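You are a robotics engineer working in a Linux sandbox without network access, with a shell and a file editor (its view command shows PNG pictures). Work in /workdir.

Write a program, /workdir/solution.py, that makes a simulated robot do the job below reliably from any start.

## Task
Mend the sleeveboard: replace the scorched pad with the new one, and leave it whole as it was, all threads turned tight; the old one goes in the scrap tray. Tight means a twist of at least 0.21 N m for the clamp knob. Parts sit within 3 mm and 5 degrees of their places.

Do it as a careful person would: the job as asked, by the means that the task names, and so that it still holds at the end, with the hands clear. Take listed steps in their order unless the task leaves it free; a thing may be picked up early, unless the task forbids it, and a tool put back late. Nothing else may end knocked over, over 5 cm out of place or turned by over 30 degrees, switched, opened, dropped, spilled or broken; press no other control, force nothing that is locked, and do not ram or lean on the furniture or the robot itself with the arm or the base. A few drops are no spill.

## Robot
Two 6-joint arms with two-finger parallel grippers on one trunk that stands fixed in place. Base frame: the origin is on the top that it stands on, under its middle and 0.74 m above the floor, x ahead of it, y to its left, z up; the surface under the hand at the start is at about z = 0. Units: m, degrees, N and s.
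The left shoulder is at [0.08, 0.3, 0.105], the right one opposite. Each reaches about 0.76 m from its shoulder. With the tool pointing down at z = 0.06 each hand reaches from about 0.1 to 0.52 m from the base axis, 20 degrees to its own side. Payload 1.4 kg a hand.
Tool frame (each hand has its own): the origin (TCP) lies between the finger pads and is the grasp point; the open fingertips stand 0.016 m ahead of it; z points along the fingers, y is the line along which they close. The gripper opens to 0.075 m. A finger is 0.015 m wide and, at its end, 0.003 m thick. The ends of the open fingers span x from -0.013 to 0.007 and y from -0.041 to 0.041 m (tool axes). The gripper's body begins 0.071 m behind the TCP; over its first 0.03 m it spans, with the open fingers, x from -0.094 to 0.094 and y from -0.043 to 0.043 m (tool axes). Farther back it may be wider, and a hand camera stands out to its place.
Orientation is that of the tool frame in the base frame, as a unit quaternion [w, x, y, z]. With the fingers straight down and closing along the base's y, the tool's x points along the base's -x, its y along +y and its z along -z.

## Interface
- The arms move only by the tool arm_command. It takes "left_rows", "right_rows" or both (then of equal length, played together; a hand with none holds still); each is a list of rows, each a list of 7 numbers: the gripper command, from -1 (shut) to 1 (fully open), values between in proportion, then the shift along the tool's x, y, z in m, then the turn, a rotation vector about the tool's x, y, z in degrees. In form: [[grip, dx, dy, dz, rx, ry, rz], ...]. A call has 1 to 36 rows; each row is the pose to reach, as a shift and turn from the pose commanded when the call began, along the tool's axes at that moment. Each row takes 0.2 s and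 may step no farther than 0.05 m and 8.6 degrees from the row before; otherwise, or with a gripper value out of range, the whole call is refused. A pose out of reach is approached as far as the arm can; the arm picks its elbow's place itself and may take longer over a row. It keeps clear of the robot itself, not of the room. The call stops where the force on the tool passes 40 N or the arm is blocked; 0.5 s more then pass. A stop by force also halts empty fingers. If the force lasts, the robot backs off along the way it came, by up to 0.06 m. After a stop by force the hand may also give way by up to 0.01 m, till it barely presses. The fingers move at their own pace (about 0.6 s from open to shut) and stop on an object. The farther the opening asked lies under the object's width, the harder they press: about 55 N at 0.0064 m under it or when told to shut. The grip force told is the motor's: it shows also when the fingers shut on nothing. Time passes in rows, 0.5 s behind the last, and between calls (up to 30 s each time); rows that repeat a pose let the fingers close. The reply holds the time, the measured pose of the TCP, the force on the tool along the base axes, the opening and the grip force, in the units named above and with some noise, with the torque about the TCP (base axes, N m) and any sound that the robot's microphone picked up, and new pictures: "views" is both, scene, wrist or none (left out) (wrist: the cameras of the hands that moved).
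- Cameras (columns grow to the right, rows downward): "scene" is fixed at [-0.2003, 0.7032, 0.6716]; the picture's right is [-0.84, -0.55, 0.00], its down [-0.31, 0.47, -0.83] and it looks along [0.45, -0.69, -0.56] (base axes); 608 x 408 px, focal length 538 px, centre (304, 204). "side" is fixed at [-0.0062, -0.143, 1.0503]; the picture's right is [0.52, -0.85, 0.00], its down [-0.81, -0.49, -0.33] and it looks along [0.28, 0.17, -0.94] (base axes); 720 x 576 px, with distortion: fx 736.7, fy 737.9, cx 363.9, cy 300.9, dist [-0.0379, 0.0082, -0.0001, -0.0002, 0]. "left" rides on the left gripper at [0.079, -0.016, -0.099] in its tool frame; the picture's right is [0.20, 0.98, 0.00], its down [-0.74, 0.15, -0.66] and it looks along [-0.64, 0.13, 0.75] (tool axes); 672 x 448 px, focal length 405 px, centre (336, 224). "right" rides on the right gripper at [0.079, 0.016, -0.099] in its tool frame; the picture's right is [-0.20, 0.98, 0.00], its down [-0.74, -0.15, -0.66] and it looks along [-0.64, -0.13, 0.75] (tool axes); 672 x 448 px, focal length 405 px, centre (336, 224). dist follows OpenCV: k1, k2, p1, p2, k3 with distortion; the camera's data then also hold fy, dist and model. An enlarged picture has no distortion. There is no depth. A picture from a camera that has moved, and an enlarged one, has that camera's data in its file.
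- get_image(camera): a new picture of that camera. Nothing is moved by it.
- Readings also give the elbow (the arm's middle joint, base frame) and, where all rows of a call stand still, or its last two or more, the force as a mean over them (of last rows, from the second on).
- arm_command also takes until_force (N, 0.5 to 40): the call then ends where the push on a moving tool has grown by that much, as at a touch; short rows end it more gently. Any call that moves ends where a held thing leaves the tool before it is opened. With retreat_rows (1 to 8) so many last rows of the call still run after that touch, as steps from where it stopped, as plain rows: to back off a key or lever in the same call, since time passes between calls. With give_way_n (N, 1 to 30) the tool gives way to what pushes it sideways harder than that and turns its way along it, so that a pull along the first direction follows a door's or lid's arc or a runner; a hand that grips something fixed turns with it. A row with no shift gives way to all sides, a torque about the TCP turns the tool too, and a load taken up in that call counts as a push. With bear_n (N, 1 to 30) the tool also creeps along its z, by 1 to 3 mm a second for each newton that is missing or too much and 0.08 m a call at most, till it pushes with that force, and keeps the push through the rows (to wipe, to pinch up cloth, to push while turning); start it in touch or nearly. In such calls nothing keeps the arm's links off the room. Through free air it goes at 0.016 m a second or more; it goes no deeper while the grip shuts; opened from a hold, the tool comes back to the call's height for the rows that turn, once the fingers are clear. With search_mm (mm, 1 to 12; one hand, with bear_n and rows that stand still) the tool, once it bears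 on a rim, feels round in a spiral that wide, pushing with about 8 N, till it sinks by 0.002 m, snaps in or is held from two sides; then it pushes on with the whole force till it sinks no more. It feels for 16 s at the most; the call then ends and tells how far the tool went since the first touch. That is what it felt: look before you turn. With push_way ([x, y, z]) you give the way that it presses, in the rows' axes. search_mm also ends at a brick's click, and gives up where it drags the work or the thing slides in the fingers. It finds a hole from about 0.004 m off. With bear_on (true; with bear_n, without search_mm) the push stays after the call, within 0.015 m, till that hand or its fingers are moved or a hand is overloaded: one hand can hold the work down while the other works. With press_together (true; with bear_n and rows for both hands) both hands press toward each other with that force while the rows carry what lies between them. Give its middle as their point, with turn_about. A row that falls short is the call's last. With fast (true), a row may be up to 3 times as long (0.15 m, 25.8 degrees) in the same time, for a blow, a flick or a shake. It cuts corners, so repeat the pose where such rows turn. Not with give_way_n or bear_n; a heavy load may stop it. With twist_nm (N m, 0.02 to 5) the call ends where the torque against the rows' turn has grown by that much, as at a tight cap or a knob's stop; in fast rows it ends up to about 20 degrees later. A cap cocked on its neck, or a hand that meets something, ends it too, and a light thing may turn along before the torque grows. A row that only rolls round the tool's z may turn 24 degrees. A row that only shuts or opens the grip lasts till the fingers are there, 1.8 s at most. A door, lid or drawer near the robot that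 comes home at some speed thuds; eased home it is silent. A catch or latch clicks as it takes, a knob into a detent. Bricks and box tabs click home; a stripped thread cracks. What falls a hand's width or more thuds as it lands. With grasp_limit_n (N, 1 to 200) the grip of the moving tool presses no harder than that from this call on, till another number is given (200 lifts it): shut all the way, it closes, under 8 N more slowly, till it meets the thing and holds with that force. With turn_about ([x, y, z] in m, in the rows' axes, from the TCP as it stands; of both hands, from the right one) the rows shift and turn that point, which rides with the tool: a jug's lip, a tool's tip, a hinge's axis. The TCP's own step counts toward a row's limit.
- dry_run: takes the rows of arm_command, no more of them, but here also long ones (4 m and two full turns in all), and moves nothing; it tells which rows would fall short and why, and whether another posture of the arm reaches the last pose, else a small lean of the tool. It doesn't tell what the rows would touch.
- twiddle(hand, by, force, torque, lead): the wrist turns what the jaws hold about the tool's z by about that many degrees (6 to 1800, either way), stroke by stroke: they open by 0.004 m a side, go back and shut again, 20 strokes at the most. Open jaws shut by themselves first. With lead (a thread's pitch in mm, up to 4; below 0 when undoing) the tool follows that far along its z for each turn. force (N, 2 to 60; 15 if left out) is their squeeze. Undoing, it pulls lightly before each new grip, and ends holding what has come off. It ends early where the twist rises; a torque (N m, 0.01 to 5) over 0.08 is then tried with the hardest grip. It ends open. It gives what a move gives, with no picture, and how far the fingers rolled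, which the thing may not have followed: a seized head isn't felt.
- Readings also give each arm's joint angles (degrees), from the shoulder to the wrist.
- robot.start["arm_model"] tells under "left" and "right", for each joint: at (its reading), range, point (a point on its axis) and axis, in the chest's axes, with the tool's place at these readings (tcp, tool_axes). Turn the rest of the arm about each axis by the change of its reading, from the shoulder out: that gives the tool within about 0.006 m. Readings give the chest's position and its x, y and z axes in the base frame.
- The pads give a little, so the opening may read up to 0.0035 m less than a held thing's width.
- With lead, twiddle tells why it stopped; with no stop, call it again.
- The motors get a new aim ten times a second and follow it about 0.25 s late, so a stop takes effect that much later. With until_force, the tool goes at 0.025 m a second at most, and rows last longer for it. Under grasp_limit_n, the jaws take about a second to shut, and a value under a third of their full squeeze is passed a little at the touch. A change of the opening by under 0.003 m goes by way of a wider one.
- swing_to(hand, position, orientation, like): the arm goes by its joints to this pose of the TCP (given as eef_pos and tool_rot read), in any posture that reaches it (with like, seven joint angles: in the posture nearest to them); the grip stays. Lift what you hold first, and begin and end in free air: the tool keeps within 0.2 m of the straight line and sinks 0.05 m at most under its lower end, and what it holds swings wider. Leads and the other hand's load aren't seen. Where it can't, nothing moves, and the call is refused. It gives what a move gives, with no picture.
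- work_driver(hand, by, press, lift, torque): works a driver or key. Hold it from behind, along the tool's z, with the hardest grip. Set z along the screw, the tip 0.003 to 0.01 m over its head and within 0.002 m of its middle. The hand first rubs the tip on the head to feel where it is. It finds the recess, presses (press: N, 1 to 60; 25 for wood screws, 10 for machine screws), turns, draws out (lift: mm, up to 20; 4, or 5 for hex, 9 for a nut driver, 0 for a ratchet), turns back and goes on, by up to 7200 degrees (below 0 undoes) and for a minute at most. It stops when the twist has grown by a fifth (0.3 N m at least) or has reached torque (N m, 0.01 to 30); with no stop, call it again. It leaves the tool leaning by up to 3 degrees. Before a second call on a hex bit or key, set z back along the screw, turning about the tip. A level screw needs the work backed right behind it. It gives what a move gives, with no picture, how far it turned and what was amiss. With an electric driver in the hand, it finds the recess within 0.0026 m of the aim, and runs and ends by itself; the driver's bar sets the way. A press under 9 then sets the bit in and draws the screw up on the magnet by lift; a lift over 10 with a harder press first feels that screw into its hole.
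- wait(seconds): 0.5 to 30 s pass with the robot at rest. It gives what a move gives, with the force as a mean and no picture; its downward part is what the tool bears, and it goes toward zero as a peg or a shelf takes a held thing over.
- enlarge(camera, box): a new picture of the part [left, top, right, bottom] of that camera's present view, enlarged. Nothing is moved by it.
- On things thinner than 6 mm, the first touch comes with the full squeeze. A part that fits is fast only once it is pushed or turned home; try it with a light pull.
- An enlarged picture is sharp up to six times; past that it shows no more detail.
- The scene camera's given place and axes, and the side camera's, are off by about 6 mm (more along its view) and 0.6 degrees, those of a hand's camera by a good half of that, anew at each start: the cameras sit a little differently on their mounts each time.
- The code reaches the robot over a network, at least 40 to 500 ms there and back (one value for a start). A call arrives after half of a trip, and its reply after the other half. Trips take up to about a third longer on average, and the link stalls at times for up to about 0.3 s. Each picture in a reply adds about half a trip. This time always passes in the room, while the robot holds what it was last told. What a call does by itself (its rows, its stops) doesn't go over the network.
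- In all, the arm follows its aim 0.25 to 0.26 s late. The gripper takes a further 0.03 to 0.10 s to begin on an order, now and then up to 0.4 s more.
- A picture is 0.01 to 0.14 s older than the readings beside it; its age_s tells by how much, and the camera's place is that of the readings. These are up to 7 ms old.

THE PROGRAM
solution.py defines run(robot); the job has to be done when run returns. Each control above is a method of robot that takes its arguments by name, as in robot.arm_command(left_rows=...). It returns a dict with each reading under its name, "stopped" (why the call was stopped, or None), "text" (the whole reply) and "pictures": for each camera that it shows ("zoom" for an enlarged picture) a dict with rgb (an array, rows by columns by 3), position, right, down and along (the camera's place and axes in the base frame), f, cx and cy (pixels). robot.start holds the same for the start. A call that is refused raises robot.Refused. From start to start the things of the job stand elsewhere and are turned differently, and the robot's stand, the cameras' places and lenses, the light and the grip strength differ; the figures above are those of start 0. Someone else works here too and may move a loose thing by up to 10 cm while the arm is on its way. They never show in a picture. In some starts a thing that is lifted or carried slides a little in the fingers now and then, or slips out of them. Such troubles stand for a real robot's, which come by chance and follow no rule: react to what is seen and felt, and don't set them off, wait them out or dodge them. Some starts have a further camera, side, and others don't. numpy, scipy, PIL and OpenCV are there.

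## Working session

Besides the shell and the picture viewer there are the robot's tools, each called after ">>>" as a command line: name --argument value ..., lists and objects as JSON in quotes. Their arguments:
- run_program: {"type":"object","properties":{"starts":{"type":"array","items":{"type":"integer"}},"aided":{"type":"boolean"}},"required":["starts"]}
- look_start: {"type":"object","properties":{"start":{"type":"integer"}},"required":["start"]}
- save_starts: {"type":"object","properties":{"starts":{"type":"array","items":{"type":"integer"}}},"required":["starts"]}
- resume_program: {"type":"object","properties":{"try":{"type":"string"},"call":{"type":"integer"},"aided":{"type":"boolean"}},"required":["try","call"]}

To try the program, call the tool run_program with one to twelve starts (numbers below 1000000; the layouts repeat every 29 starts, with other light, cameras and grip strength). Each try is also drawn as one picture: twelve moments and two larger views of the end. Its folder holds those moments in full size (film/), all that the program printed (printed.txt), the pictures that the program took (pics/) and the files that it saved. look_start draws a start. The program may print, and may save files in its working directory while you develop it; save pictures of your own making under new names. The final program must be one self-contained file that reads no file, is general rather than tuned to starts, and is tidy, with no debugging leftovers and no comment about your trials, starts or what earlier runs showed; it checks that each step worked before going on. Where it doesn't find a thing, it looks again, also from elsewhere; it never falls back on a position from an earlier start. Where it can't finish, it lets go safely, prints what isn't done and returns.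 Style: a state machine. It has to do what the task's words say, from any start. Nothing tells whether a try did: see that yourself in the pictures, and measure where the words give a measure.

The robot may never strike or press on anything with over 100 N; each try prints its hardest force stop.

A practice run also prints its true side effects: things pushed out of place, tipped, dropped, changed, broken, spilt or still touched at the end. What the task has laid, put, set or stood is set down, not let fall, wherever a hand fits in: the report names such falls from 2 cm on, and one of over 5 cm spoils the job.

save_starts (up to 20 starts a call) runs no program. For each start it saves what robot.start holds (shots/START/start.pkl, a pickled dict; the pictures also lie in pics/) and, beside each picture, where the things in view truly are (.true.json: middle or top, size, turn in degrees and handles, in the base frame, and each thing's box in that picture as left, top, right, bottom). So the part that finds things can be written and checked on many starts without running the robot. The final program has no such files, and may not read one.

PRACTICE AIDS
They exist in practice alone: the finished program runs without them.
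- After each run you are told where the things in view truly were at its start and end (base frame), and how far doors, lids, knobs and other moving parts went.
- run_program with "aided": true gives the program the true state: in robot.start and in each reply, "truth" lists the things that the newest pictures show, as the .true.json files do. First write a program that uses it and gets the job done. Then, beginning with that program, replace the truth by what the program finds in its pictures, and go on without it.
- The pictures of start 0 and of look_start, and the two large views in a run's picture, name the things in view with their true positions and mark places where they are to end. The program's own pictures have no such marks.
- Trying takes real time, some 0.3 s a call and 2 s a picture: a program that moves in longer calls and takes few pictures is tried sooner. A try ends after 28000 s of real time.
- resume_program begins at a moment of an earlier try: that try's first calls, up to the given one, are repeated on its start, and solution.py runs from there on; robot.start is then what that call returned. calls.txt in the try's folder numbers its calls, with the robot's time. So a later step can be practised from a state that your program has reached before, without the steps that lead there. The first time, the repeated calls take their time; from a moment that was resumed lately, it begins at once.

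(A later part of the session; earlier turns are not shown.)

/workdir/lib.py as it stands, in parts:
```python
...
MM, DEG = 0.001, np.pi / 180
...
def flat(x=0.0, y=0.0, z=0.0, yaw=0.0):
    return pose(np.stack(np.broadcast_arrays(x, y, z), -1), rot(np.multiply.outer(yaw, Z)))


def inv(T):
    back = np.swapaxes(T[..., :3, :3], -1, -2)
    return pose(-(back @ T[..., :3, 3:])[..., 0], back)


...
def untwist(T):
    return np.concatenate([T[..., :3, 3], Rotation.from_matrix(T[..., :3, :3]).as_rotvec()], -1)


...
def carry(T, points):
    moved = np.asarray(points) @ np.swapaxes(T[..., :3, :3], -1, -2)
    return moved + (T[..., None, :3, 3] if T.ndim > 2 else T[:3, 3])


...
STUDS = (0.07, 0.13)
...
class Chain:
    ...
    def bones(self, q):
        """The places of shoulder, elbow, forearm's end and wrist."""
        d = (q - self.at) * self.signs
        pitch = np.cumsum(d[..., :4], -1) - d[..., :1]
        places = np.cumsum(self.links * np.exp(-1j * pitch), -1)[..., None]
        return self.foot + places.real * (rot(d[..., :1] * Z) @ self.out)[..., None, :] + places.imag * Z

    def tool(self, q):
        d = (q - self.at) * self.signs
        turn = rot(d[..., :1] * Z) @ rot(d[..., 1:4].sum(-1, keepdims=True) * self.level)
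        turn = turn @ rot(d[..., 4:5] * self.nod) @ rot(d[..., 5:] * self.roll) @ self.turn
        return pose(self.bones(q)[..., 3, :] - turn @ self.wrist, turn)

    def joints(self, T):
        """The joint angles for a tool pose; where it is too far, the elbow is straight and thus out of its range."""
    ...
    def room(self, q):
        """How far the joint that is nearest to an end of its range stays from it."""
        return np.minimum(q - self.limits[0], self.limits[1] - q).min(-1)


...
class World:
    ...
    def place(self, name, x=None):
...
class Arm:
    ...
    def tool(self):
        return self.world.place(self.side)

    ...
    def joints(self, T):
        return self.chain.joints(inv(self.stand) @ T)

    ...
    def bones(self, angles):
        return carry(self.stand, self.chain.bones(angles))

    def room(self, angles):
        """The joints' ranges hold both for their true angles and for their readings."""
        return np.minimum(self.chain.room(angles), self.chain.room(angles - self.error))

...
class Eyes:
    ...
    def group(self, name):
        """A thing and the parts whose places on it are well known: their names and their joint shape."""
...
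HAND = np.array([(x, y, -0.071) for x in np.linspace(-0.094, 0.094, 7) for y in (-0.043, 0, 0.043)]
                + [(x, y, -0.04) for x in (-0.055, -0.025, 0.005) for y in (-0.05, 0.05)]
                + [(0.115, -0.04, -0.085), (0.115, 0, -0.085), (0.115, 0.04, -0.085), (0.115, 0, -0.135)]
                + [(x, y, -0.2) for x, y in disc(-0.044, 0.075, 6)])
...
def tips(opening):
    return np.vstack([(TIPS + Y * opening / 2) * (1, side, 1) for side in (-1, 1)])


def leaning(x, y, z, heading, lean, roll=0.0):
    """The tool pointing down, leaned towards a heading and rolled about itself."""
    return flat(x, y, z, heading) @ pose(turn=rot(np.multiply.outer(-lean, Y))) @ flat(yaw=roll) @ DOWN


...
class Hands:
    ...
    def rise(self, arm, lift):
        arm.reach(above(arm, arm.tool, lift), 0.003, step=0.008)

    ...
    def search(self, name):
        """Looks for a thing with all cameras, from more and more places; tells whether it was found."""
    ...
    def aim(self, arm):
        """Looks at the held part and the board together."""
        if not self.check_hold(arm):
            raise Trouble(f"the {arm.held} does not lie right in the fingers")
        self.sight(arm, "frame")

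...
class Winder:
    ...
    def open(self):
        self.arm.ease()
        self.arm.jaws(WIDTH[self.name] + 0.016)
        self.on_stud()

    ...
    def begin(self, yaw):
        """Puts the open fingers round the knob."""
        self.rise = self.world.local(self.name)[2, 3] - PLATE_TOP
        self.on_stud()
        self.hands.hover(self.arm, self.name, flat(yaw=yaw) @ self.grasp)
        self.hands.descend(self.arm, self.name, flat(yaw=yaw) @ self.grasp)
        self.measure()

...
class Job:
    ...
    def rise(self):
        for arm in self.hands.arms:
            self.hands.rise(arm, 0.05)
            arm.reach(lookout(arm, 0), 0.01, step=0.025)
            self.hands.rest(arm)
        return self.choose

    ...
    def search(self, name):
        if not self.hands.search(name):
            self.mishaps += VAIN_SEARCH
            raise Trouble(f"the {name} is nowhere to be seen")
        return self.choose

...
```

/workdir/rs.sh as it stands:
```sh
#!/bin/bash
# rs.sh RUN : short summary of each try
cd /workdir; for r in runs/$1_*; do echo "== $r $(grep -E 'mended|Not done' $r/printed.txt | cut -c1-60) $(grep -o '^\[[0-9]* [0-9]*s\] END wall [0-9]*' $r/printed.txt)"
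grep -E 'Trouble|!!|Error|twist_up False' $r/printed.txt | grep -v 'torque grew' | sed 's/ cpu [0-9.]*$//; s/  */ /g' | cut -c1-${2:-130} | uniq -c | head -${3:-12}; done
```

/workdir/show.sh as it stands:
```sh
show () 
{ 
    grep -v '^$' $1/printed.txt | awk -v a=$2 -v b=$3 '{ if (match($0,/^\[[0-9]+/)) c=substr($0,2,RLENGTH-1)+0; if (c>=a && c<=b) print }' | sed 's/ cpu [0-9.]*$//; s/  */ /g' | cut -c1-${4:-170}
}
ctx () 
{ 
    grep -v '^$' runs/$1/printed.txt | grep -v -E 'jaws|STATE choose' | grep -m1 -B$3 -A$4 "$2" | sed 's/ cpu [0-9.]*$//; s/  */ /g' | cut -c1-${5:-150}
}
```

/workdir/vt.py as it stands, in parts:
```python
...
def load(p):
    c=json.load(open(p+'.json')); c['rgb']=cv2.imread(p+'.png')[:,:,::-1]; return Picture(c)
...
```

>>> run_program --starts '[204,207,211,201]' --aided true

```text
start 204: the program ran to its end; ended at 831 s after 391 calls; force stops 0; side effects: none; picture: runs/024_start204/film.png
truly, at the start (base frame, m): sleeveboard frame middle [0.232, -0.084, 0.06], turned -98.0 degrees; new pad middle [0.431, 0.243, 0.008], turned -97.0 degrees; clamp plate middle [0.218, -0.183, 0.107], turned -98.0 degrees; clamp knob middle [0.222, -0.153, 0.122], turned -98.0 degrees; clamp knob middle [0.214, -0.213, 0.122], turned -98.0 degrees; scorched pad middle [0.231, -0.086, 0.093], turned -98.0 degrees; scrap tray top [0.392, -0.13, 0.004], turned -83.0 degrees; scrap tray middle [0.392, -0.13, 0.013], turned -83.0 degrees; insulating board middle [0.414, -0.484, 0.014], turned -90.0 degrees; mica sheet middle [0.336, -0.493, 0.014], turned -90.0 degrees; plate rest middle [0.373, -0.511, 0.006], turned -90.0 degrees; heating element middle [0.492, -0.493, 0.045], turned -90.0 degrees; pressure plate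 middle [0.258, -0.484, 0.021], turned -90.0 degrees; sleeveboard leaflet middle [0.603, 0.032, 0.133], turned -89.0 degrees; brass thumb nut middle [0.4, -0.66, 0.017], turned -90.0 degrees; ceramic sleeve middle [0.456, -0.66, 0.03], turned -90.0 degrees
truly, at the end (base frame, m): sleeveboard frame middle [0.232, -0.084, 0.06], turned -98.0 degrees; new pad middle [0.431, 0.243, 0.008], turned -97.0 degrees; clamp plate middle [0.126, 0.003, 0.006], turned -97.0 degrees; clamp knob middle [0.079, -0.136, 0.009], turned -80.0 degrees; clamp knob middle [0.141, -0.477, 0.009], turned -177.0 degrees; scorched pad middle [0.393, -0.13, 0.012], turned -83.0 degrees; scrap tray top [0.392, -0.13, 0.004], turned -83.0 degrees; sleeveboard leaflet middle [0.603, 0.032, 0.133], turned -89.0 degrees; scrap tray middle [0.392, -0.13, 0.013], turned -83.0 degrees

start 207: the program ran to its end; ended at 1100 s after 529 calls; force stops 0; side effects: none; picture: runs/024_start207/film.png
truly, at the start (base frame, m): sleeveboard frame middle [0.213, -0.074, 0.06], turned -65.0 degrees; new pad middle [0.438, 0.291, 0.008], turned -80.0 degrees; clamp plate middle [0.254, -0.165, 0.107], turned -65.0 degrees; clamp knob middle [0.242, -0.138, 0.122], turned -65.0 degrees; clamp knob middle [0.267, -0.193, 0.122], turned -65.0 degrees; scorched pad middle [0.214, -0.077, 0.093], turned -65.0 degrees; scrap tray top [0.42, -0.203, 0.004], turned -82.0 degrees; scrap tray middle [0.42, -0.203, 0.013], turned -82.0 degrees; insulating board middle [0.414, -0.484, 0.014], turned -90.0 degrees; mica sheet middle [0.336, -0.493, 0.014], turned -90.0 degrees; plate rest middle [0.373, -0.511, 0.006], turned -90.0 degrees; heating element middle [0.492, -0.493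, 0.045], turned -90.0 degrees; pressure plate middle [0.258, -0.484, 0.021], turned -90.0 degrees; sleeveboard leaflet middle [0.616, 0.083, 0.133], turned -89.0 degrees; brass thumb nut middle [0.4, -0.66, 0.017], turned -90.0 degrees; ceramic sleeve middle [0.456, -0.66, 0.03], turned -90.0 degrees
truly, at the end (base frame, m): sleeveboard frame middle [0.212, -0.074, 0.06], turned -65.0 degrees; new pad middle [0.215, -0.077, 0.093], turned -66.0 degrees; clamp plate middle [0.255, -0.165, 0.107], turned -65.0 degrees; clamp knob middle [0.292, -0.333, 0.009], turned 34.0 degrees; clamp knob middle [0.084, -0.139, 0.009], turned -79.0 degrees; scorched pad middle [0.421, -0.204, 0.012], turned 98.0 degrees; scrap tray top [0.42, -0.203, 0.004], turned -82.0 degrees; scrap tray middle [0.42, -0.203, 0.013], turned -82.0 degrees; pressure plate middle [0.258, -0.484, 0.021], turned -90.0 degrees; mica sheet middle [0.336, -0.493, 0.014], turned -90.0 degrees; insulating board middle [0.414, -0.484, 0.014], turned -90.0 degrees; plate rest middle [0.373, -0.511, 0.006], turned -90.0 degrees; heating element middle [0.492, -0.493, 0.045], turned -90.0 degrees; sleeveboard leaflet middle [0.616, 0.083, 0.133], turned -89.0 degrees

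start 211: the program ran to its end; ended at 949 s after 415 calls; force stops 0; side effects: none; picture: runs/024_start211/film.png
truly, at the start (base frame, m): sleeveboard frame middle [0.234, 0.188, 0.06], turned -101.0 degrees; new pad middle [0.121, 0.507, 0.008], turned -147.0 degrees; clamp plate middle [0.215, 0.09, 0.107], turned -101.0 degrees; clamp knob middle [0.22, 0.119, 0.122], turned -101.0 degrees; clamp knob middle [0.209, 0.06, 0.122], turned -101.0 degrees; scorched pad middle [0.233, 0.186, 0.093], turned -101.0 degrees; scrap tray top [0.383, 0.22, 0.004], turned -90.0 degrees; ceramic sleeve middle [0.406, -0.31, 0.03], turned -90.0 degrees; ceramic sleeve middle [0.406, -0.355, 0.03], turned -90.0 degrees; brass thumb nut middle [0.35, -0.31, 0.017], turned -90.0 degrees; scrap tray middle [0.383, 0.22, 0.013], turned -90.0 degrees; parts board middle [0.378, -0.41, 0.012], turned -90.0 degrees; heating element middle [0.442, -0.143, 0.045], turned -90.0 degrees; insulating board middle [0.364, -0.134, 0.014], turned -90.0 degrees; plate rest middle [0.323, -0.161, 0.006], turned -90.0 degrees; mica sheet middle [0.286, -0.143, 0.014], turned -90.0 degrees
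truly, at the end (base frame, m): sleeveboard frame middle [0.234, 0.188, 0.06], turned -101.0 degrees; new pad middle [0.121, 0.507, 0.008], turned -147.0 degrees; clamp plate middle [0.322, 0.512, 0.006], turned 32.0 degrees; clamp knob middle [0.069, 0.148, 0.009], turned -24.0 degrees; clamp knob middle [0.132, 0.003, 0.009], turned -99.0 degrees; scorched pad middle [0.383, 0.218, 0.012], turned 90.0 degrees; scrap tray top [0.383, 0.22, 0.004], turned -90.0 degrees; soleplate middle [0.233, -0.405, 0.04], turned -90.0 degrees; parts board middle [0.378, -0.41, 0.012], turned -90.0 degrees; brass thumb nut middle [0.35, -0.31, 0.017], turned -90.0 degrees; ceramic sleeve middle [0.406, -0.355, 0.03], turned -90.0 degrees; ceramic sleeve middle [0.406, -0.31, 0.03], turned -90.0 degrees; steel cover middle [0.223, -0.686, 0.019], turned -90.0 degrees; iron body middle [0.328, -0.686, 0.006], turned -90.0 degrees; mica sheet middle [0.286, -0.143, 0.014], turned -90.0 degrees; plate rest middle [0.323, -0.161, 0.006], turned -90.0 degrees

start 201: the program ran to its end; ended at 1202 s after 607 calls; force stops 0; side effects: none; picture: runs/024_start201/film.png
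truly, at the start (base frame, m): sleeveboard frame middle [0.193, -0.073, 0.06], turned -101.0 degrees; new pad middle [0.479, 0.181, 0.008], turned 90.0 degrees; clamp plate middle [0.174, -0.171, 0.107], turned -101.0 degrees; clamp knob middle [0.18, -0.141, 0.122], turned -101.0 degrees; clamp knob middle [0.168, -0.2, 0.122], turned -101.0 degrees; scorched pad middle [0.193, -0.075, 0.093], turned -101.0 degrees; scrap tray top [0.351, -0.092, 0.004], turned -94.0 degrees; scrap tray middle [0.351, -0.092, 0.013], turned -94.0 degrees; sleeveboard leaflet middle [0.634, -0.124, 0.133], turned -88.0 degrees; insulating board middle [0.414, -0.584, 0.014], turned -90.0 degrees; mica sheet middle [0.336, -0.593, 0.014], turned -90.0 degrees; plate rest middle [0.373, -0.611, 0.006], turned -90.0 degrees; heating element middle [0.492, -0.593, 0.045], turned -90.0 degrees; pressure plate middle [0.258, -0.584, 0.021], turned -90.0 degrees
truly, at the end (base frame, m): sleeveboard frame middle [0.191, -0.073, 0.06], turned -102.0 degrees; new pad middle [0.191, -0.075, 0.093], turned -102.0 degrees; clamp plate middle [0.171, -0.171, 0.107], turned -102.0 degrees; clamp knob middle [0.283, -0.338, 0.009], turned -83.0 degrees; clamp knob middle [0.243, -0.416, 0.009], turned 144.0 degrees; scorched pad middle [0.351, -0.093, 0.012], turned -94.0 degrees; scrap tray top [0.351, -0.093, 0.004], turned -94.0 degrees; scrap tray middle [0.351, -0.093, 0.013], turned -94.0 degrees; pressure plate middle [0.258, -0.584, 0.021], turned -90.0 degrees
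```

```bash
cd /workdir && . show.sh; ./rs.sh 024; ctx 024_start204 'Trouble' 7 12 150; echo; ctx 024_start211 'Trouble' 7 10 150; echo; grep -A14 "STATE fit_part \['new pad" runs/024_start207/printed.txt | sed 's/ cpu [0-9.]*$//; s/  */ /g' | cut -c1-150 | head -30
```

```text
== runs/024_start201  [607 1202s] END wall 1760
== runs/024_start204  [391 831s] END wall 1092
      3 Trouble: the right hand does not get to its place.
== runs/024_start207  [529 1100s] END wall 1533
      1 [434 968s] !! right hand out of reach, approached as far as the arm can: row 2 (row 2: the arm would meet the robot's body; short 
      1 [435 969s] !! right hand out of reach, approached as far as the arm can: row 1 (row 1: the arm would meet the robot's body; short 
      1 [436 970s] !! right hand out of reach, approached as far as the arm can: row 1 (row 1: the arm would meet the robot's body; short 
      1 [437 970s] !! right hand out of reach, approached as far as the arm can: row 1 (row 1: the arm would meet the robot's body; short 
== runs/024_start211  [415 949s] END wall 1358
      1 [379 902s] !! left hand out of reach, approached as far as the arm can: row 6 (row 6: the arm would meet the robot's body; short b
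      2 Trouble: the fingers meet something beside the new pad.
      1 [415 949s] !! left hand out of reach, approached as far as the arm can: row 2 (row 2: the arm would meet the robot's body; short b
      1 Trouble: the fingers meet something beside the new pad.
[349 771s] track scene tray True 0.99/110 0.99/111 moved 0.4mm 0.1deg err -3.8 5.9 0.5 yaw 0.5 tilt 0.1/0 0.2s
[361 788s] lower right left 3.0 side [0.5 0.2] F [1.5 0.8 3.6]
[366 793s] track right old pad True 1.00/164 1.00/164 moved 0.9mm 0.1deg err -3.8 5.9 -0.1 yaw 0.4 tilt 0.0/0 0.5s
[366 793s] track right frame True 0.78/27 0.80/24 0.99/18 moved 3.6mm 0.5deg err -3.5 5.5 -0.5 yaw 0.4 tilt 0.1/0 1.2s
[366 793s] note_support old pad tray
[366 793s] STATE fit_part ['new pad'] wall 1051
[366 793s] transfer new pad right x 18 lean 20 
Trouble: the right hand does not get to its place.
[371 803s] STATE recover wall 1062
[376 810s] STATE fit_part ['new pad'] wall 1070
[376 810s] transfer new pad right x 18 lean 20 
Trouble: the right hand does not get to its place.
[381 817s] STATE recover wall 1077
[386 824s] STATE fit_part ['new pad'] wall 1085
[386 824s] transfer new pad right x 18 lean 20 
Trouble: the right hand does not get to its place.
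[391 831s] STATE give_up wall 1092
[391 831s] END wall 1092 [array([-0.1, 0.1, 0.8, 0.2, -0.4, 2.3]), array([-0.2, 0.8, 0.3, 0.3, -0.4, 0.7])]

[367 880s] note_support old pad tray
[367 880s] STATE fit_part ['new pad'] wall 1282
[367 880s] transfer new pad left x -1 lean 8 
[372 892s] travel left to [ 37. 456. 69.] off 1.0
[374 893s] track left new pad True 0.99/98 0.99/98 moved 4.1mm 0.7deg err -4.5 1.6 0.2 yaw 0.5 tilt 0.1/0 0.3s
[379 902s] !! left hand out of reach, approached as far as the arm can: row 6 (row 6: the arm would meet the robot's body; short by 0.003 m and 1.0 de
[379 902s] lower left left 22.9 side [-0.8 2.9] F [0.8 0.9 1.4]
Trouble: the fingers meet something beside the new pad.
[379 902s] STATE recover wall 1306
[384 909s] STATE fit_part ['new pad'] wall 1314
[384 909s] transfer new pad left x 13 lean 12 
[391 917s] travel left to [ 24. 448. 69.] off 0.7
[393 918s] track left new pad True 0.99/89 0.99/89 moved 1.2mm 0.3deg err -4.6 1.5 0.2 yaw 0.5 tilt 0.1/0 0.2s
[399 929s] lower left left 19.9 side [-2.3 3.4] F [-0.9 1.1 0.9]
Trouble: the fingers meet something beside the new pad.
[399 929s] STATE recover wall 1336
[404 937s] STATE fit_part ['new pad'] wall 1343
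[404 937s] transfer new pad left x 13 lean 12 

[369 872s] STATE fit_part ['new pad'] wall 1200
[369 872s] transfer new pad left x -31 lean 8 RELAY
[370 875s] jaws left 75.1
[371 879s] travel right to [ 240. -426. 187.] off 3.7
[373 883s] travel left to [428. 231. 69.] off 0.4
[375 884s] track left new pad True 0.99/143 1.00/143 moved 1.7mm 0.4deg err -21.1 5.3 -0.1 yaw -0.1 tilt 0.0/0 0.3s
[384 896s] lower left left -1.2 side [-0.4 -0.5] F [-0.5 0.4 1.1]
[387 900s] jaws left 55.6
[390 905s] track left new pad True 0.95/94 0.95/94 moved 0.5mm 0.2deg err -21.0 5.0 0.9 yaw -0.0 tilt 1.1/1 0.2s
[391 910s] travel left to [123. 156. 69.] off 1.2
[393 911s] track left new pad True 0.98/94 0.98/94 moved 0.1mm 0.1deg err -21.1 3.6 0.2 yaw 0.3 tilt 0.3/0 0.2s
[400 921s] lower left left 6.8 side [-0.5 0.1] F [ 1. -0.5 4.4]
[402 923s] jaws left 71.8
[405 926s] track left new pad True 0.99/145 0.99/145 moved 2.0mm 0.4deg err -20.8 3.6 0.1 yaw 0.1 tilt 0.0/0 0.3s
[405 926s] note_support new pad None
```

```bash
cd /workdir && grep -h 'out of reach' runs/024_start2{07,11}/printed.txt | cut -c1-330; . show.sh; show runs/024_start207 405 470 150 | grep -v -E 'jaws|doubt' ; cat t28.py; grep -h -o "row [0-9]*: [a-z' ]*" runs/0{18,22,24}_*/printed.txt | sed 's/row [0-9]*: //' | sort | uniq -c
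```

```text
[434 968s]    !! right hand out of reach, approached as far as the arm can: row 2 (row 2: the arm would meet the robot's body; short by 0.004 m and 1.0 degrees)
[435 969s]    !! right hand out of reach, approached as far as the arm can: row 1 (row 1: the arm would meet the robot's body; short by 0.007 m and 1.0 degrees)
[436 970s]    !! right hand out of reach, approached as far as the arm can: row 1 (row 1: the arm would meet the robot's body; short by 0.008 m and 1.0 degrees)
[437 970s]    !! right hand out of reach, approached as far as the arm can: row 1 (row 1: the arm would meet the robot's body; short by 0.007 m and 1.0 degrees)
[379 902s]    !! left hand out of reach, approached as far as the arm can: row 6 (row 6: the arm would meet the robot's body; short by 0.003 m and 1.0 degrees)
[415 949s]    !! left hand out of reach, approached as far as the arm can: row 2 (row 2: the arm would meet the robot's body; short by 0.003 m and 1.0 degrees)
[405 926s] track left new pad True 0.99/145 0.99/145 moved 2.0mm 0.4deg err -20.8 3.6 0.1 yaw 0.1 tilt 0.0/0 0.3s
[405 926s] note_support new pad None
[405 926s] transfer new pad right x -14 lean 4 
[407 930s] travel left to [240. 426. 187.] off 0.5
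[414 943s] travel right to [107. 150. 68.] off 5.1
[416 944s] track right new pad True 0.97/156 0.97/156 moved 1.6mm 0.3deg err -20.8 3.4 0.2 yaw 0.1 tilt 0.1/0 0.4s
[416 944s] track right frame True 0.79/33 0.80/33 0.83/33 moved 1.2mm 0.1deg err -17.5 2.5 -0.2 yaw 0.2 tilt 0.2/0 1.2s
[420 950s] travel right to [108. 149. 68.] off 0.5
[422 952s] track right new pad True 0.98/162 0.97/162 moved 0.5mm 0.1deg err -20.4 2.9 0.4 yaw 0.1 tilt 0.1/0 0.3s
[422 952s] track right frame True 0.88/33 0.79/34 moved 1.7mm 0.2deg err -17.8 2.7 0.1 yaw 0.3 tilt 0.2/0 0.1s
[431 965s] lower right left 0.5 side [-0.1 -3.1] F [0.9 1.5 1.9]
[434 968s] !! right hand out of reach, approached as far as the arm can: row 2 (row 2: the arm would meet the robot's body; short by 0.004 m and 1.0 d
[435 969s] !! right hand out of reach, approached as far as the arm can: row 1 (row 1: the arm would meet the robot's body; short by 0.007 m and 1.0 d
[436 970s] !! right hand out of reach, approached as far as the arm can: row 1 (row 1: the arm would meet the robot's body; short by 0.008 m and 1.0 d
[437 970s] !! right hand out of reach, approached as far as the arm can: row 1 (row 1: the arm would meet the robot's body; short by 0.007 m and 1.0 d
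[441 976s] track right new pad True 0.99/144 0.99/144 moved 1.1mm 0.5deg err -21.2 3.3 -0.7 yaw 0.7 tilt 0.8/1 0.3s
[443 986s] travel right to [ 185. -168. 158.] off 1.0
[445 987s] track right new pad True 0.99/144 0.99/144 moved 0.1mm 0.2deg err -17.9 3.4 0.2 yaw 0.1 tilt 0.1/0 0.3s
[447 989s] track right frame True 0.89/63 0.89/63 moved 1.2mm 0.2deg err -17.8 2.7 0.1 yaw 0.3 tilt 0.2/0 0.4s
[452 996s] track right new pad True 1.00/144 1.00/144 moved 0.0mm 0.0deg err -18.1 3.4 -0.4 yaw 1.1 tilt 0.4/0 0.3s
[461 1008s] lower right left -0.2 side [0.3 1.1] F [2.2 1.2 0.1]
[470 1021s] lower right left 5.7 side [0.6 0.2] F [ 1.1 -0.3 8.4]
import sys,pickle,numpy as np
np.set_printoptions(precision=1,suppress=True,linewidth=200)
S=pickle.load(open(sys.argv[1]+'/sends.pkl','rb'));D=np.pi/180
for s in S:
    if s['call'] in map(int,sys.argv[2:]):
        print('call',s['call'],s['side'],s['o'],s['ok'],s['caller'][-4:]);print(' q0  ',s['q0']/D);print(' aim0',s['aim0']/D)
        print(s['aims']/D if len(s['aims'])<25 else s['aims'][[0,-1]]/D);print(' q   ',s['q']/D,s['F'],s['T'])
      6 the arm would meet the robot's body
```

```bash
cd /workdir && python3 t28.py runs/024_start204 368 369 370 371 | cut -c1-150 | head -60; python3 - <<'E'
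import pickle
from devtail import *
J,state=pickle.load(open('runs/024_start204/st/371.pkl','rb'));W=J.world;a=W.arms['right']
np.set_printoptions(precision=3,suppress=True)
print('limits',a.chain.limits/DEG);print('angles',a.angles/DEG,'sag',a.sag/DEG);print(a.bones(a.angles));print(a.tool);print(a.force)
print(carry(W.place('frame'),[(x,0,.12) for x in STUDS]));print(carry(a.tool,HAND).max(0))
E
```

```text
call 368 right {} True ['go', 'g', 'travel', 'play']
 q0   [ 20.   19.5  93.7  64.9  86.3 -78.6]
 aim0 [ 20.   18.6  93.1  65.3  86.1 -78.5]
[[ 23.2  20.   89.4  63.8  86.9 -79.7]
 [ 26.2  20.5  85.8  63.1  87.1 -80.7]
 [ 29.2  20.9  82.1  62.4  87.4 -81.7]
 [ 31.7  25.5  76.1  64.9  88.7 -72.3]
 [ 34.3  30.   70.   66.7  90.1 -63.6]
 [ 36.8  34.6  64.   68.5  91.4 -54.8]
 [ 39.3  39.1  57.9  70.2  92.8 -46. ]
 [ 41.5  44.8  48.9  72.4  89.6 -43.1]
 [ 43.6  50.5  39.9  74.6  86.9 -40.2]
 [ 45.8  56.3  30.8  76.8  84.2 -37.2]
 [ 47.9  62.   21.8  79.   81.6 -34.3]
 [ 50.1  67.7  12.7  81.2  78.9 -31.3]
 [ 50.1  67.7  12.7  81.2  78.9 -31.3]]
 q    [ 49.8  66.3  13.8  80.7  79.3 -31.8] [-2.  -2.5  0.6] [-0.  -0.1  0. ]
call 369 right {} True ['travel', 'reach', 'straight', 'play']
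 q0   [ 49.8  66.3  13.8  80.7  79.3 -31.8]
 aim0 [ 50.1  67.7  12.7  81.2  78.9 -31.3]
[[ 50.1  67.7  12.6  81.4  78.8 -31.3]
 [ 50.2  68.2  12.6  81.6  78.7 -32. ]
 [ 50.2  68.2  12.6  81.6  78.7 -32. ]]
 q    [ 49.9  64.5  18.2  78.5  79.2 -31.8] [-0.3 -1.7  0. ] [-0.  -0.1 -0. ]
call 370 right {} True ['travel', 'reach', 'straight', 'play']
 q0   [ 49.9  64.5  18.2  78.5  79.2 -31.8]
 aim0 [ 50.2  68.2  12.6  81.6  78.7 -32. ]
[[ 50.2  68.4  12.   82.   78.7 -32. ]
 [ 50.2  68.7  12.   82.2  78.5 -32. ]
 [ 50.2  68.7  12.   82.2  78.5 -32. ]]
 q    [ 49.9  67.2  13.8  81.3  79.1 -32. ] [-1.  -1.3  0.1] [-0. -0. -0.]
call 371 right {} True ['travel', 'reach', 'straight', 'play']
 q0   [ 49.9  67.2  13.8  81.3  79.1 -32. ]
 aim0 [ 50.2  68.7  12.   82.2  78.5 -32. ]
[[ 50.2  68.8  11.9  82.3  78.5 -31.5]
 [ 50.2  68.9  11.9  81.3  78.5 -31.4]
 [ 50.2  68.9  11.9  81.2  78.5 -31.3]
 [ 50.2  68.9  11.9  81.2  78.5 -31.3]]
 q    [ 50.   67.3  13.8  80.8  78.9 -31.7] [-0.4 -0.5 -0.6] [-0.1 -0.  -0. ]
limits [[-148.  -88.    2.  -88.    2. -118.]
 [ 173.  118.  175.   88.  178.  118.]]
angles [ 49.618  68.104  14.06   81.155  78.548 -30.99 ] sag [ 0.119  0.977 -1.154  0.709 -0.152  0.053]
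[[ 0.072 -0.28   0.105]
 [ 0.229 -0.094  0.206]
 [ 0.379  0.085  0.302]
 [ 0.394  0.101  0.232]]
[[-0.121 -0.992  0.046  0.396]
 [-0.93   0.129  0.345  0.118]
 [-0.348 -0.001 -0.938  0.06 ]
 [ 0.     0.     0.     1.   ]]
[-0.4 -0.5 -0.6]
[[ 0.219 -0.148  0.12 ]
 [ 0.211 -0.207  0.12 ]]
[0.461 0.186 0.289]
```

```bash
cd /workdir && cat > t32.py <<'E'
import pickle,glob,sys
from devtail import *
np.set_printoptions(precision=3,suppress=True,linewidth=160)
def near(ch,side,q):
    T=ch[side].tool(q);P=carry(T,np.vstack([HAND,tips(.07)]));out=[]
    for nm,c in (('own',ch[side].foot[:2]),('other',ch['left' if side=='right' else 'right'].foot[:2]),('mast',np.zeros(2))):
        d=np.linalg.norm(P[:,:2]-c,axis=1)+np.maximum(0,P[:,2]-.14)*1.5;k=d.argmin();out.append((nm,round(d[k],3),np.vstack([HAND,tips(.07)])[k].round(3).tolist(),round(P[k,2],3)))
    return out
for run,calls in (('024_start211',(379,399,415)),('024_start207',(434,437))):
    S=pickle.load(open('runs/%s/sends.pkl'%run,'rb'));_,ch=pickle.load(open('runs/%s/obs.pkl'%run,'rb'))
    for s in S:
        if s['call'] in calls: print(run,s['call'],s['ok'],(s['q']/DEG).round(0),ch[s['side']].tool(s['q'])[:3,3],[o for o in near(ch,s['side'],s['q']) if o[1]<.13])
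print('successful extremes')
for r in sorted(glob.glob('runs/022_*')):
    S=pickle.load(open(r+'/sends.pkl','rb'));_,ch=pickle.load(open(r+'/obs.pkl','rb'))
    N=[near(ch,s['side'],s['q']) for s in S if s['ok']]
    print(r[5:],[min(n[k][1] for n in N) for k in range(3)],'elbow %.0f..%.0f'%(min(s['q'][2] for s in S)/DEG,max(s['q'][2] for s in S)/DEG),'reach %.3f'%max(np.linalg.norm((ch[s['side']].tool(s['q'])[:3,3]-ch[s['side']].foot)[:2]) for s in S))
E
python3 t32.py
```

```text
024_start211 379 False [-104.  -27.  142.   65.   97.  112.] [0.038 0.464 0.047] [('own', np.float64(0.098), [-0.055, 0.05, -0.04], np.float64(0.091))]
024_start211 399 True [-105.  -26.  142.   66.  102.  111.] [0.026 0.457 0.044] [('own', np.float64(0.097), [-0.055, 0.05, -0.04], np.float64(0.092))]
024_start211 415 False [-105.  -27.  140.   68.  102.  111.] [0.025 0.454 0.053] [('own', np.float64(0.095), [-0.055, 0.05, -0.04], np.float64(0.101))]
024_start207 434 False [79. 46. 62. 66. 92. 57.] [0.12  0.159 0.03 ] [('other', np.float64(0.107), [0.005, 0.05, -0.04], np.float64(0.073)), ('mast', np.float64(0.075), [0.115, -0.04, -0.085], np.float64(0.102))]
024_start207 437 False [79. 46. 62. 66. 92. 57.] [0.12  0.159 0.03 ] [('other', np.float64(0.107), [0.005, 0.05, -0.04], np.float64(0.073)), ('mast', np.float64(0.075), [0.115, -0.04, -0.085], np.float64(0.102))]
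successful extremes
022_start106 [np.float64(0.063), np.float64(0.219), np.float64(0.101)] elbow 61..146 reach 0.415
022_start107 [np.float64(0.078), np.float64(0.294), np.float64(0.076)] elbow 60..141 reach 0.435
022_start108 [np.float64(0.065), np.float64(0.201), np.float64(0.045)] elbow 49..144 reach 0.423
022_start110 [np.float64(0.07), np.float64(0.218), np.float64(0.077)] elbow 63..133 reach 0.392
022_start111 [np.float64(0.076), np.float64(0.248), np.float64(0.078)] elbow 68..139 reach 0.391
022_start112 [np.float64(0.059), np.float64(0.207), np.float64(0.086)] elbow 62..147 reach 0.446
022_start113 [np.float64(0.091), np.float64(0.181), np.float64(0.065)] elbow 63..147 reach 0.441
022_start114 [np.float64(0.075), np.float64(0.101), np.float64(0.048)] elbow 45..146 reach 0.461
022_start115 [np.float64(0.086), np.float64(0.289), np.float64(0.094)] elbow 66..136 reach 0.397
022_start118 [np.float64(0.075), np.float64(0.234), np.float64(0.099)] elbow 65..132 reach 0.439
022_start121 [np.float64(0.123), np.float64(0.184), np.float64(0.134)] elbow 35..136 reach 0.473
022_start130 [np.float64(0.107), np.float64(0.205), np.float64(0.088)] elbow 60..130 reach 0.423
```

```bash
cd /workdir; cat > solution.py <<'E'
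import sys; sys.path.insert(0,'/workdir')
import devtail,lib,pickle,time
from lib import *
def run(robot):
    J,_=devtail.begin(robot);J.rise();rng=np.random.default_rng(1);out=[];t0=time.time()
    for arm in J.hands.arms:
        ch=arm.chain;n=0
        while n<700:
            r=rng.uniform(.1,.24) if n%2 else rng.uniform(.15,.5);h=rng.uniform(-125,125)*DEG
            x,y=ch.foot[:2]+r*np.array([np.cos(h),np.sin(h)])
            if x<-.02 or (n%2==0 and min(np.hypot(x,y),np.hypot(x-.08,y+ch.foot[1]))>.24): continue
            T=leaning(x,y,rng.uniform(.01,.14),rng.uniform(0,360)*DEG,rng.uniform(0,24)*DEG,0)@flat(yaw=rng.choice([0,np.pi]))
            q=ch.joints(T)
            if ch.room(q)<3*DEG or q[2]<30*DEG: continue
            n+=1
            up=arm.aim.copy();up[0]=q[0];up[5]=q[5]
            Q=np.vstack([np.linspace(arm.aim,up,9)[1:],np.linspace(up,q,11)[1:]])
            rows=untwist(inv(ch.tool(arm.aim))@ch.tool(Q))/[1,1,1,DEG,DEG,DEG]
            try: rep=robot.dry_run(**{arm.side+'_rows':np.c_[np.ones(len(Q)),rows].round(5).tolist()})
            except robot.Refused as e: print('refused',e);continue
            out.append((arm.side,Q,rep['text']))
            if time.time()-t0>900*(1+(arm.side=='right')): break
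        pickle.dump((out,{a.side:a.chain for a in J.hands.arms},{a.side:a.q for a in J.hands.arms}),open('dry.pkl','wb'))
    print(len(out),time.time()-t0)
    for o in out[:6]: print(o[2][:400])
E
```

```text
(no output)
```

>>> run_program --starts '[8]' --aided true

```text
start 8: the program ran to its end; ended at 109 s after 1406 calls; force stops 0; side effects: none; picture: runs/025_start8/film.png
truly, at the start (base frame, m): sleeveboard frame middle [0.234, 0.188, 0.06], turned -101.0 degrees; new pad middle [0.121, 0.507, 0.008], turned -147.0 degrees; clamp plate middle [0.215, 0.09, 0.107], turned -101.0 degrees; clamp knob middle [0.22, 0.119, 0.122], turned -101.0 degrees; clamp knob middle [0.209, 0.06, 0.122], turned -101.0 degrees; scorched pad middle [0.233, 0.186, 0.093], turned -101.0 degrees; scrap tray top [0.383, 0.22, 0.004], turned -90.0 degrees; ceramic sleeve middle [0.406, -0.31, 0.03], turned -90.0 degrees; ceramic sleeve middle [0.406, -0.355, 0.03], turned -90.0 degrees; brass thumb nut middle [0.35, -0.31, 0.017], turned -90.0 degrees; scrap tray middle [0.383, 0.22, 0.013], turned -90.0 degrees; parts board middle [0.378, -0.41, 0.012], turned -90.0 degrees; heating element middle [0.442, -0.143, 0.045], turned -90.0 degrees; insulating board middle [0.364, -0.134, 0.014], turned -90.0 degrees; plate rest middle [0.323, -0.161, 0.006], turned -90.0 degrees; mica sheet middle [0.286, -0.143, 0.014], turned -90.0 degrees
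truly, at the end (base frame, m): sleeveboard frame middle [0.234, 0.188, 0.06], turned -101.0 degrees; new pad middle [0.121, 0.507, 0.008], turned -147.0 degrees; clamp plate middle [0.215, 0.09, 0.107], turned -101.0 degrees; clamp knob middle [0.22, 0.119, 0.122], turned -101.0 degrees; clamp knob middle [0.209, 0.06, 0.122], turned -101.0 degrees; scorched pad middle [0.233, 0.186, 0.093], turned -101.0 degrees; scrap tray top [0.383, 0.22, 0.004], turned -90.0 degrees; soleplate middle [0.233, -0.405, 0.04], turned -90.0 degrees; parts board middle [0.378, -0.41, 0.012], turned -90.0 degrees; brass thumb nut middle [0.35, -0.31, 0.017], turned -90.0 degrees; ceramic sleeve middle [0.406, -0.355, 0.03], turned -90.0 degrees; ceramic sleeve middle [0.406, -0.31, 0.03], turned -90.0 degrees; steel cover middle [0.223, -0.686, 0.019], turned -90.0 degrees; scrap tray middle [0.383, 0.22, 0.013], turned -90.0 degrees; iron body middle [0.328, -0.686, 0.006], turned -90.0 degrees; mica sheet middle [0.286, -0.143, 0.014], turned -90.0 degrees
[3 6s]   travel left to [240. 426. 187.] off 1.5 cpu 0.1
[6 13s]   travel right to [ 240. -426.  187.] off 2.3 cpu 0.1
1400 291.29073905944824
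every row is in reach
every row is in reach
every row is in reach
every row is in reach
left hand would fall short: row 11, 12, 13, 14, 15, 16, 17, 18 (row 11: the arm would meet the robot's body; short by 0.009 m and 1.0 degrees; no clear posture reaches the last pose from here)
every row is in reach
```

```bash
cd /workdir && cat > t33.py <<'E'
import pickle,re,collections
from lib import *
np.set_printoptions(precision=3,suppress=True,linewidth=160)
out,CH,REST_Q=pickle.load(open('runs/025_start8/dry.pkl','rb'))
rows=[];why=collections.Counter()
for side,Q,t in out:
    m=re.search(r'\(row (\d+): ([^;]*)',t)
    k=int(m.group(1))-1 if m else len(Q);why[m.group(2) if m else 'ok']+=1
    for j in range(7,min(k,len(Q))): rows.append((side=='right',0,*Q[j]))
    if m and 'body' in m.group(2): rows.append((side=='right',1,*Q[k]))
R=np.array(rows)
if __name__=='__main__':
    print(why,len(R))
    im=np.full((900,1500,3),255,np.uint8)
    for s,side in enumerate(('left','right')):
        r=R[R[:,0]==s];T=CH[side].tool(r[:,2:])
        for bad in (0,1):
            for p in T[r[:,1]==bad][:,:3,3]: cv2.circle(im,(int(750-p[1]*1200),int(600-p[0]*1200)),2+2*bad,(0,0,255) if bad else ((0,200,0),(200,100,0))[s],-1)
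    for c in ((0,0),(.08,.3),(.08,-.3)): cv2.circle(im,(int(750-c[1]*1200),int(600-c[0]*1200)),50,(0,0,0),2)
    cv2.imwrite('view/a.jpg',im[100:750])
E
python3 t33.py
```

```text
Counter({'ok': 846, "the arm would meet the robot's body": 339, 'joint 4 at its end (1 is at the shoulder)': 213, 'the arm would meet the other arm': 1, 'joint 6 at its end (1 is at the shoulder)': 1}) 11266
```

View /workdir/view/a.jpg

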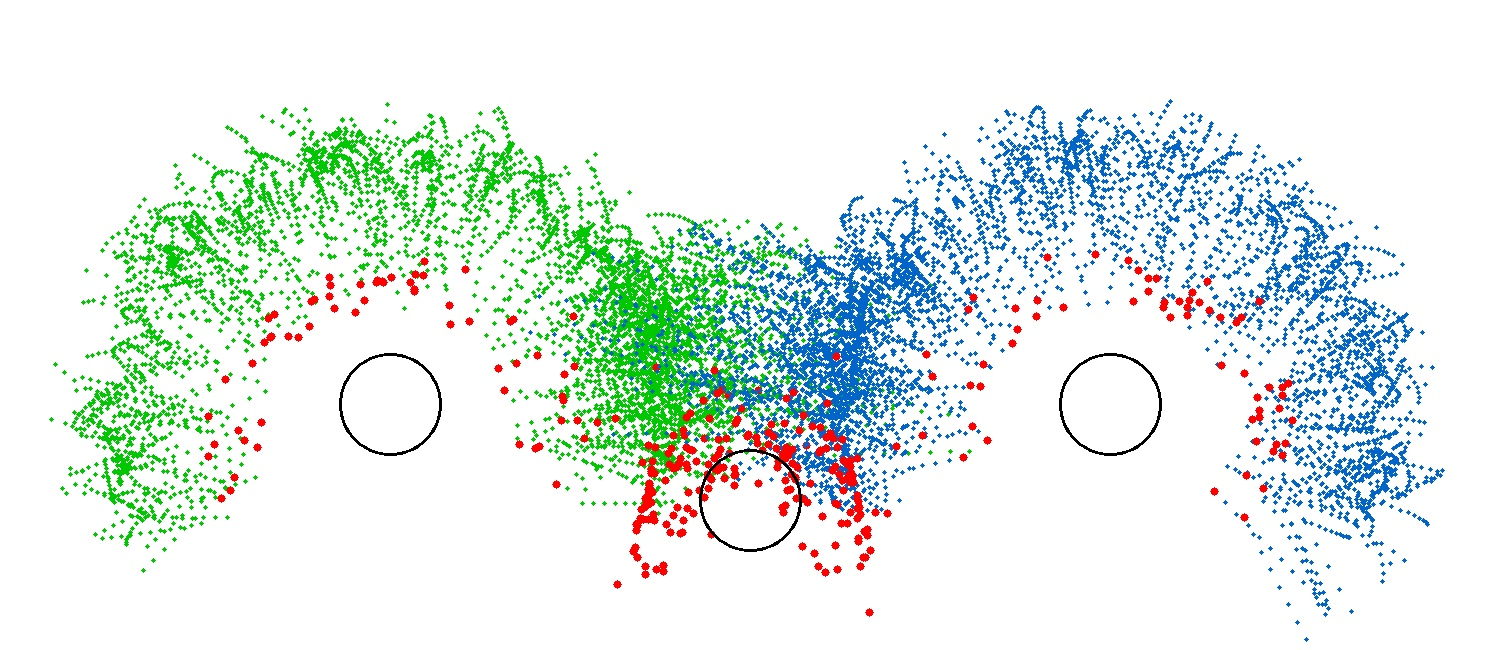

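```bash
cd /workdir && cat > t34.py <<'E'
from t33 import *
from scipy.optimize import minimize
import sys
def seg(P,a,b):
    d=b-a;t=np.clip(np.sum((P-a)*d,-1)/np.sum(d*d,-1),0,1);return np.linalg.norm(P-a-t[...,None]*d,axis=-1)
side=R[:,0].astype(int);bad=R[:,1]>0;Q=R[:,2:]
T=np.zeros((len(R),4,4));B=np.zeros((len(R),4,3))
for s,nm in enumerate(('left','right')): T[side==s]=CH[nm].tool(Q[side==s]);B[side==s]=CH[nm].bones(Q[side==s])
foot=np.array([CH['left'].foot,CH['right'].foot])
p=T[:,:3,3];dm=np.linalg.norm(p[:,:2],axis=1);do=np.linalg.norm((p-foot[side])[:,:2],axis=1);dx=np.linalg.norm((p-foot[1-side])[:,:2],axis=1)
zone=np.argmin([dm,do,dx],0)
PTS=np.vstack([HAND,tips(.075)])
if __name__=='__main__':
  for z,nm in ((1,'own'),(0,'mast'),(2,'other')):
    m=(zone==z)&([dm,do,dx][z]<.24)&([do,dm,dm][z]>.2)
    P=carry(T[m],PTS);b=bad[m]
    c=[np.zeros((m.sum(),3)),foot[side[m]],foot[1-side[m]]][z][:,None]
    print(nm,m.sum(),b.sum())
    for top in (.06,.1,.14,.2):
        d=seg(P,c,c+Z*top);k=d.argmin(1);d=d.min(1)
        print('  column top',top,'bad',np.percentile(d[b],[0,10,50,90,100]),'good',np.percentile(d[~b],[0,.3,1,3,10]))
    if z==1:
        d=seg(P,B[m][:,None,0],B[m][:,None,1]).min(1);print('  upper bad',np.percentile(d[b],[0,10,50,90,100]),'good',np.percentile(d[~b],[0,.3,1,3,10]))
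        for q,t in list(zip(Q[m][b],T[m][b]))[:24]: print('    ',(q/DEG).round(),'r %.3f z %.3f'%(do[m][b][0]*0+min(np.linalg.norm((t[:3,3]-f)[:2]) for f in foot),t[2,3]))
E
python3 t34.py
```

```text
own 4882 107
  column top 0.06 bad [0.027 0.063 0.077 0.1   0.108] good [0.023 0.056 0.074 0.092 0.115]
  column top 0.1 bad [0.009 0.037 0.063 0.088 0.103] good [0.012 0.032 0.052 0.073 0.096]
  column top 0.14 bad [0.006 0.017 0.058 0.088 0.103] good [0.005 0.018 0.03  0.051 0.08 ]
  column top 0.2 bad [0.005 0.015 0.056 0.086 0.103] good [0.004 0.01  0.019 0.034 0.063]
  upper bad [0.003 0.014 0.045 0.07  0.088] good [0.003 0.015 0.024 0.038 0.06 ]
     [  9. -34. 149.  65.  83. -93.] r 0.122 z 0.029
     [-98. -17. 137.  67.  81.  50.] r 0.143 z 0.060
     [-11. -20. 139.  74. 101. -40.] r 0.107 z 0.067
     [-67. -41. 136.  84.  71.  88.] r 0.135 z 0.123
     [ 90. -28. 130.  82.  93. -33.] r 0.101 z 0.109
     [ 49. -35. 137.  65.  84. -23.] r 0.137 z 0.085
     [-36. -50. 149.  62.  97.  20.] r 0.108 z 0.053
     [ 16. -16. 139.  75. 105. -40.] r 0.109 z 0.069
     [ -3. -32. 143.  72.  84.  62.] r 0.114 z 0.063
     [ 40. -20. 147.  65. 107. -54.] r 0.122 z 0.040
     [-65.  -7. 137.  64. 105. -45.] r 0.147 z 0.041
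     [-76. -19. 139.  64.  93. -33.] r 0.127 z 0.049
     [-71. -41. 134.  85.  84. 114.] r 0.135 z 0.119
     [-31. -31. 147.  66.  69. -97.] r 0.129 z 0.034
     [ 78.  -7. 133.  66.  95. -24.] r 0.137 z 0.048
     [-52. -44. 134.  69.  90.  -1.] r 0.125 z 0.112
     [ -6. -35. 148.  56.  94.  21.] r 0.124 z 0.035
     [ 35. -37. 143.  79. 107. -74.] r 0.122 z 0.087
     [-27. -14. 148.  58. 105. -51.] r 0.127 z 0.020
     [-88. -15. 139.  70.  75.  44.] r 0.125 z 0.060
     [ 49. -36. 136.  66.  86. -17.] r 0.134 z 0.090
     [ 45. -37. 145.  73. 101. -79.] r 0.123 z 0.066
     [-85. -30. 141.  57.  84. -29.] r 0.151 z 0.060
     [-53. -37. 147.  62.  98.  47.] r 0.114 z 0.043
mast 4694 212
  column top 0.06 bad [0.023 0.058 0.12  0.138 0.173] good [0.021 0.046 0.053 0.064 0.084]
  column top 0.1 bad [0.016 0.037 0.084 0.108 0.151] good [0.011 0.024 0.034 0.045 0.062]
  column top 0.14 bad [0.004 0.023 0.055 0.086 0.13 ] good [0.005 0.013 0.019 0.029 0.044]
  column top 0.2 bad [0.001 0.009 0.032 0.06  0.08 ] good [0.002 0.005 0.008 0.013 0.025]
other 11 0Traceback (most recent call last):
  File "/workdir/t34.py", line 21, in <module>
    print('  column top',top,'bad',np.percentile(d[b],[0,10,50,90,100]),'good',np.percentile(d[~b],[0,.3,1,3,10]))
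                                   ~~~~~~~~~~~~~^^^^^^^^^^^^^^^^^^^^^^^
    return _quantile_unchecked(
        a, q, axis, out, overwrite_input, method, keepdims, weights)
    return _ureduce(a,
                    func=_quantile_ureduce_func,
    ...<5 lines>...
                    overwrite_input=overwrite_input,
                    method=method)
    r = func(a, **kwargs)
    result = _quantile(arr,
                       quantiles=q,
    ...<2 lines>...
                       out=out,
                       weights=wgt)
    slices_having_nans = np.isnan(arr[-1, ...])
                                  ~~~^^^^^^^^^
IndexError: index -1 is out of bounds for axis 0 with size 0
```

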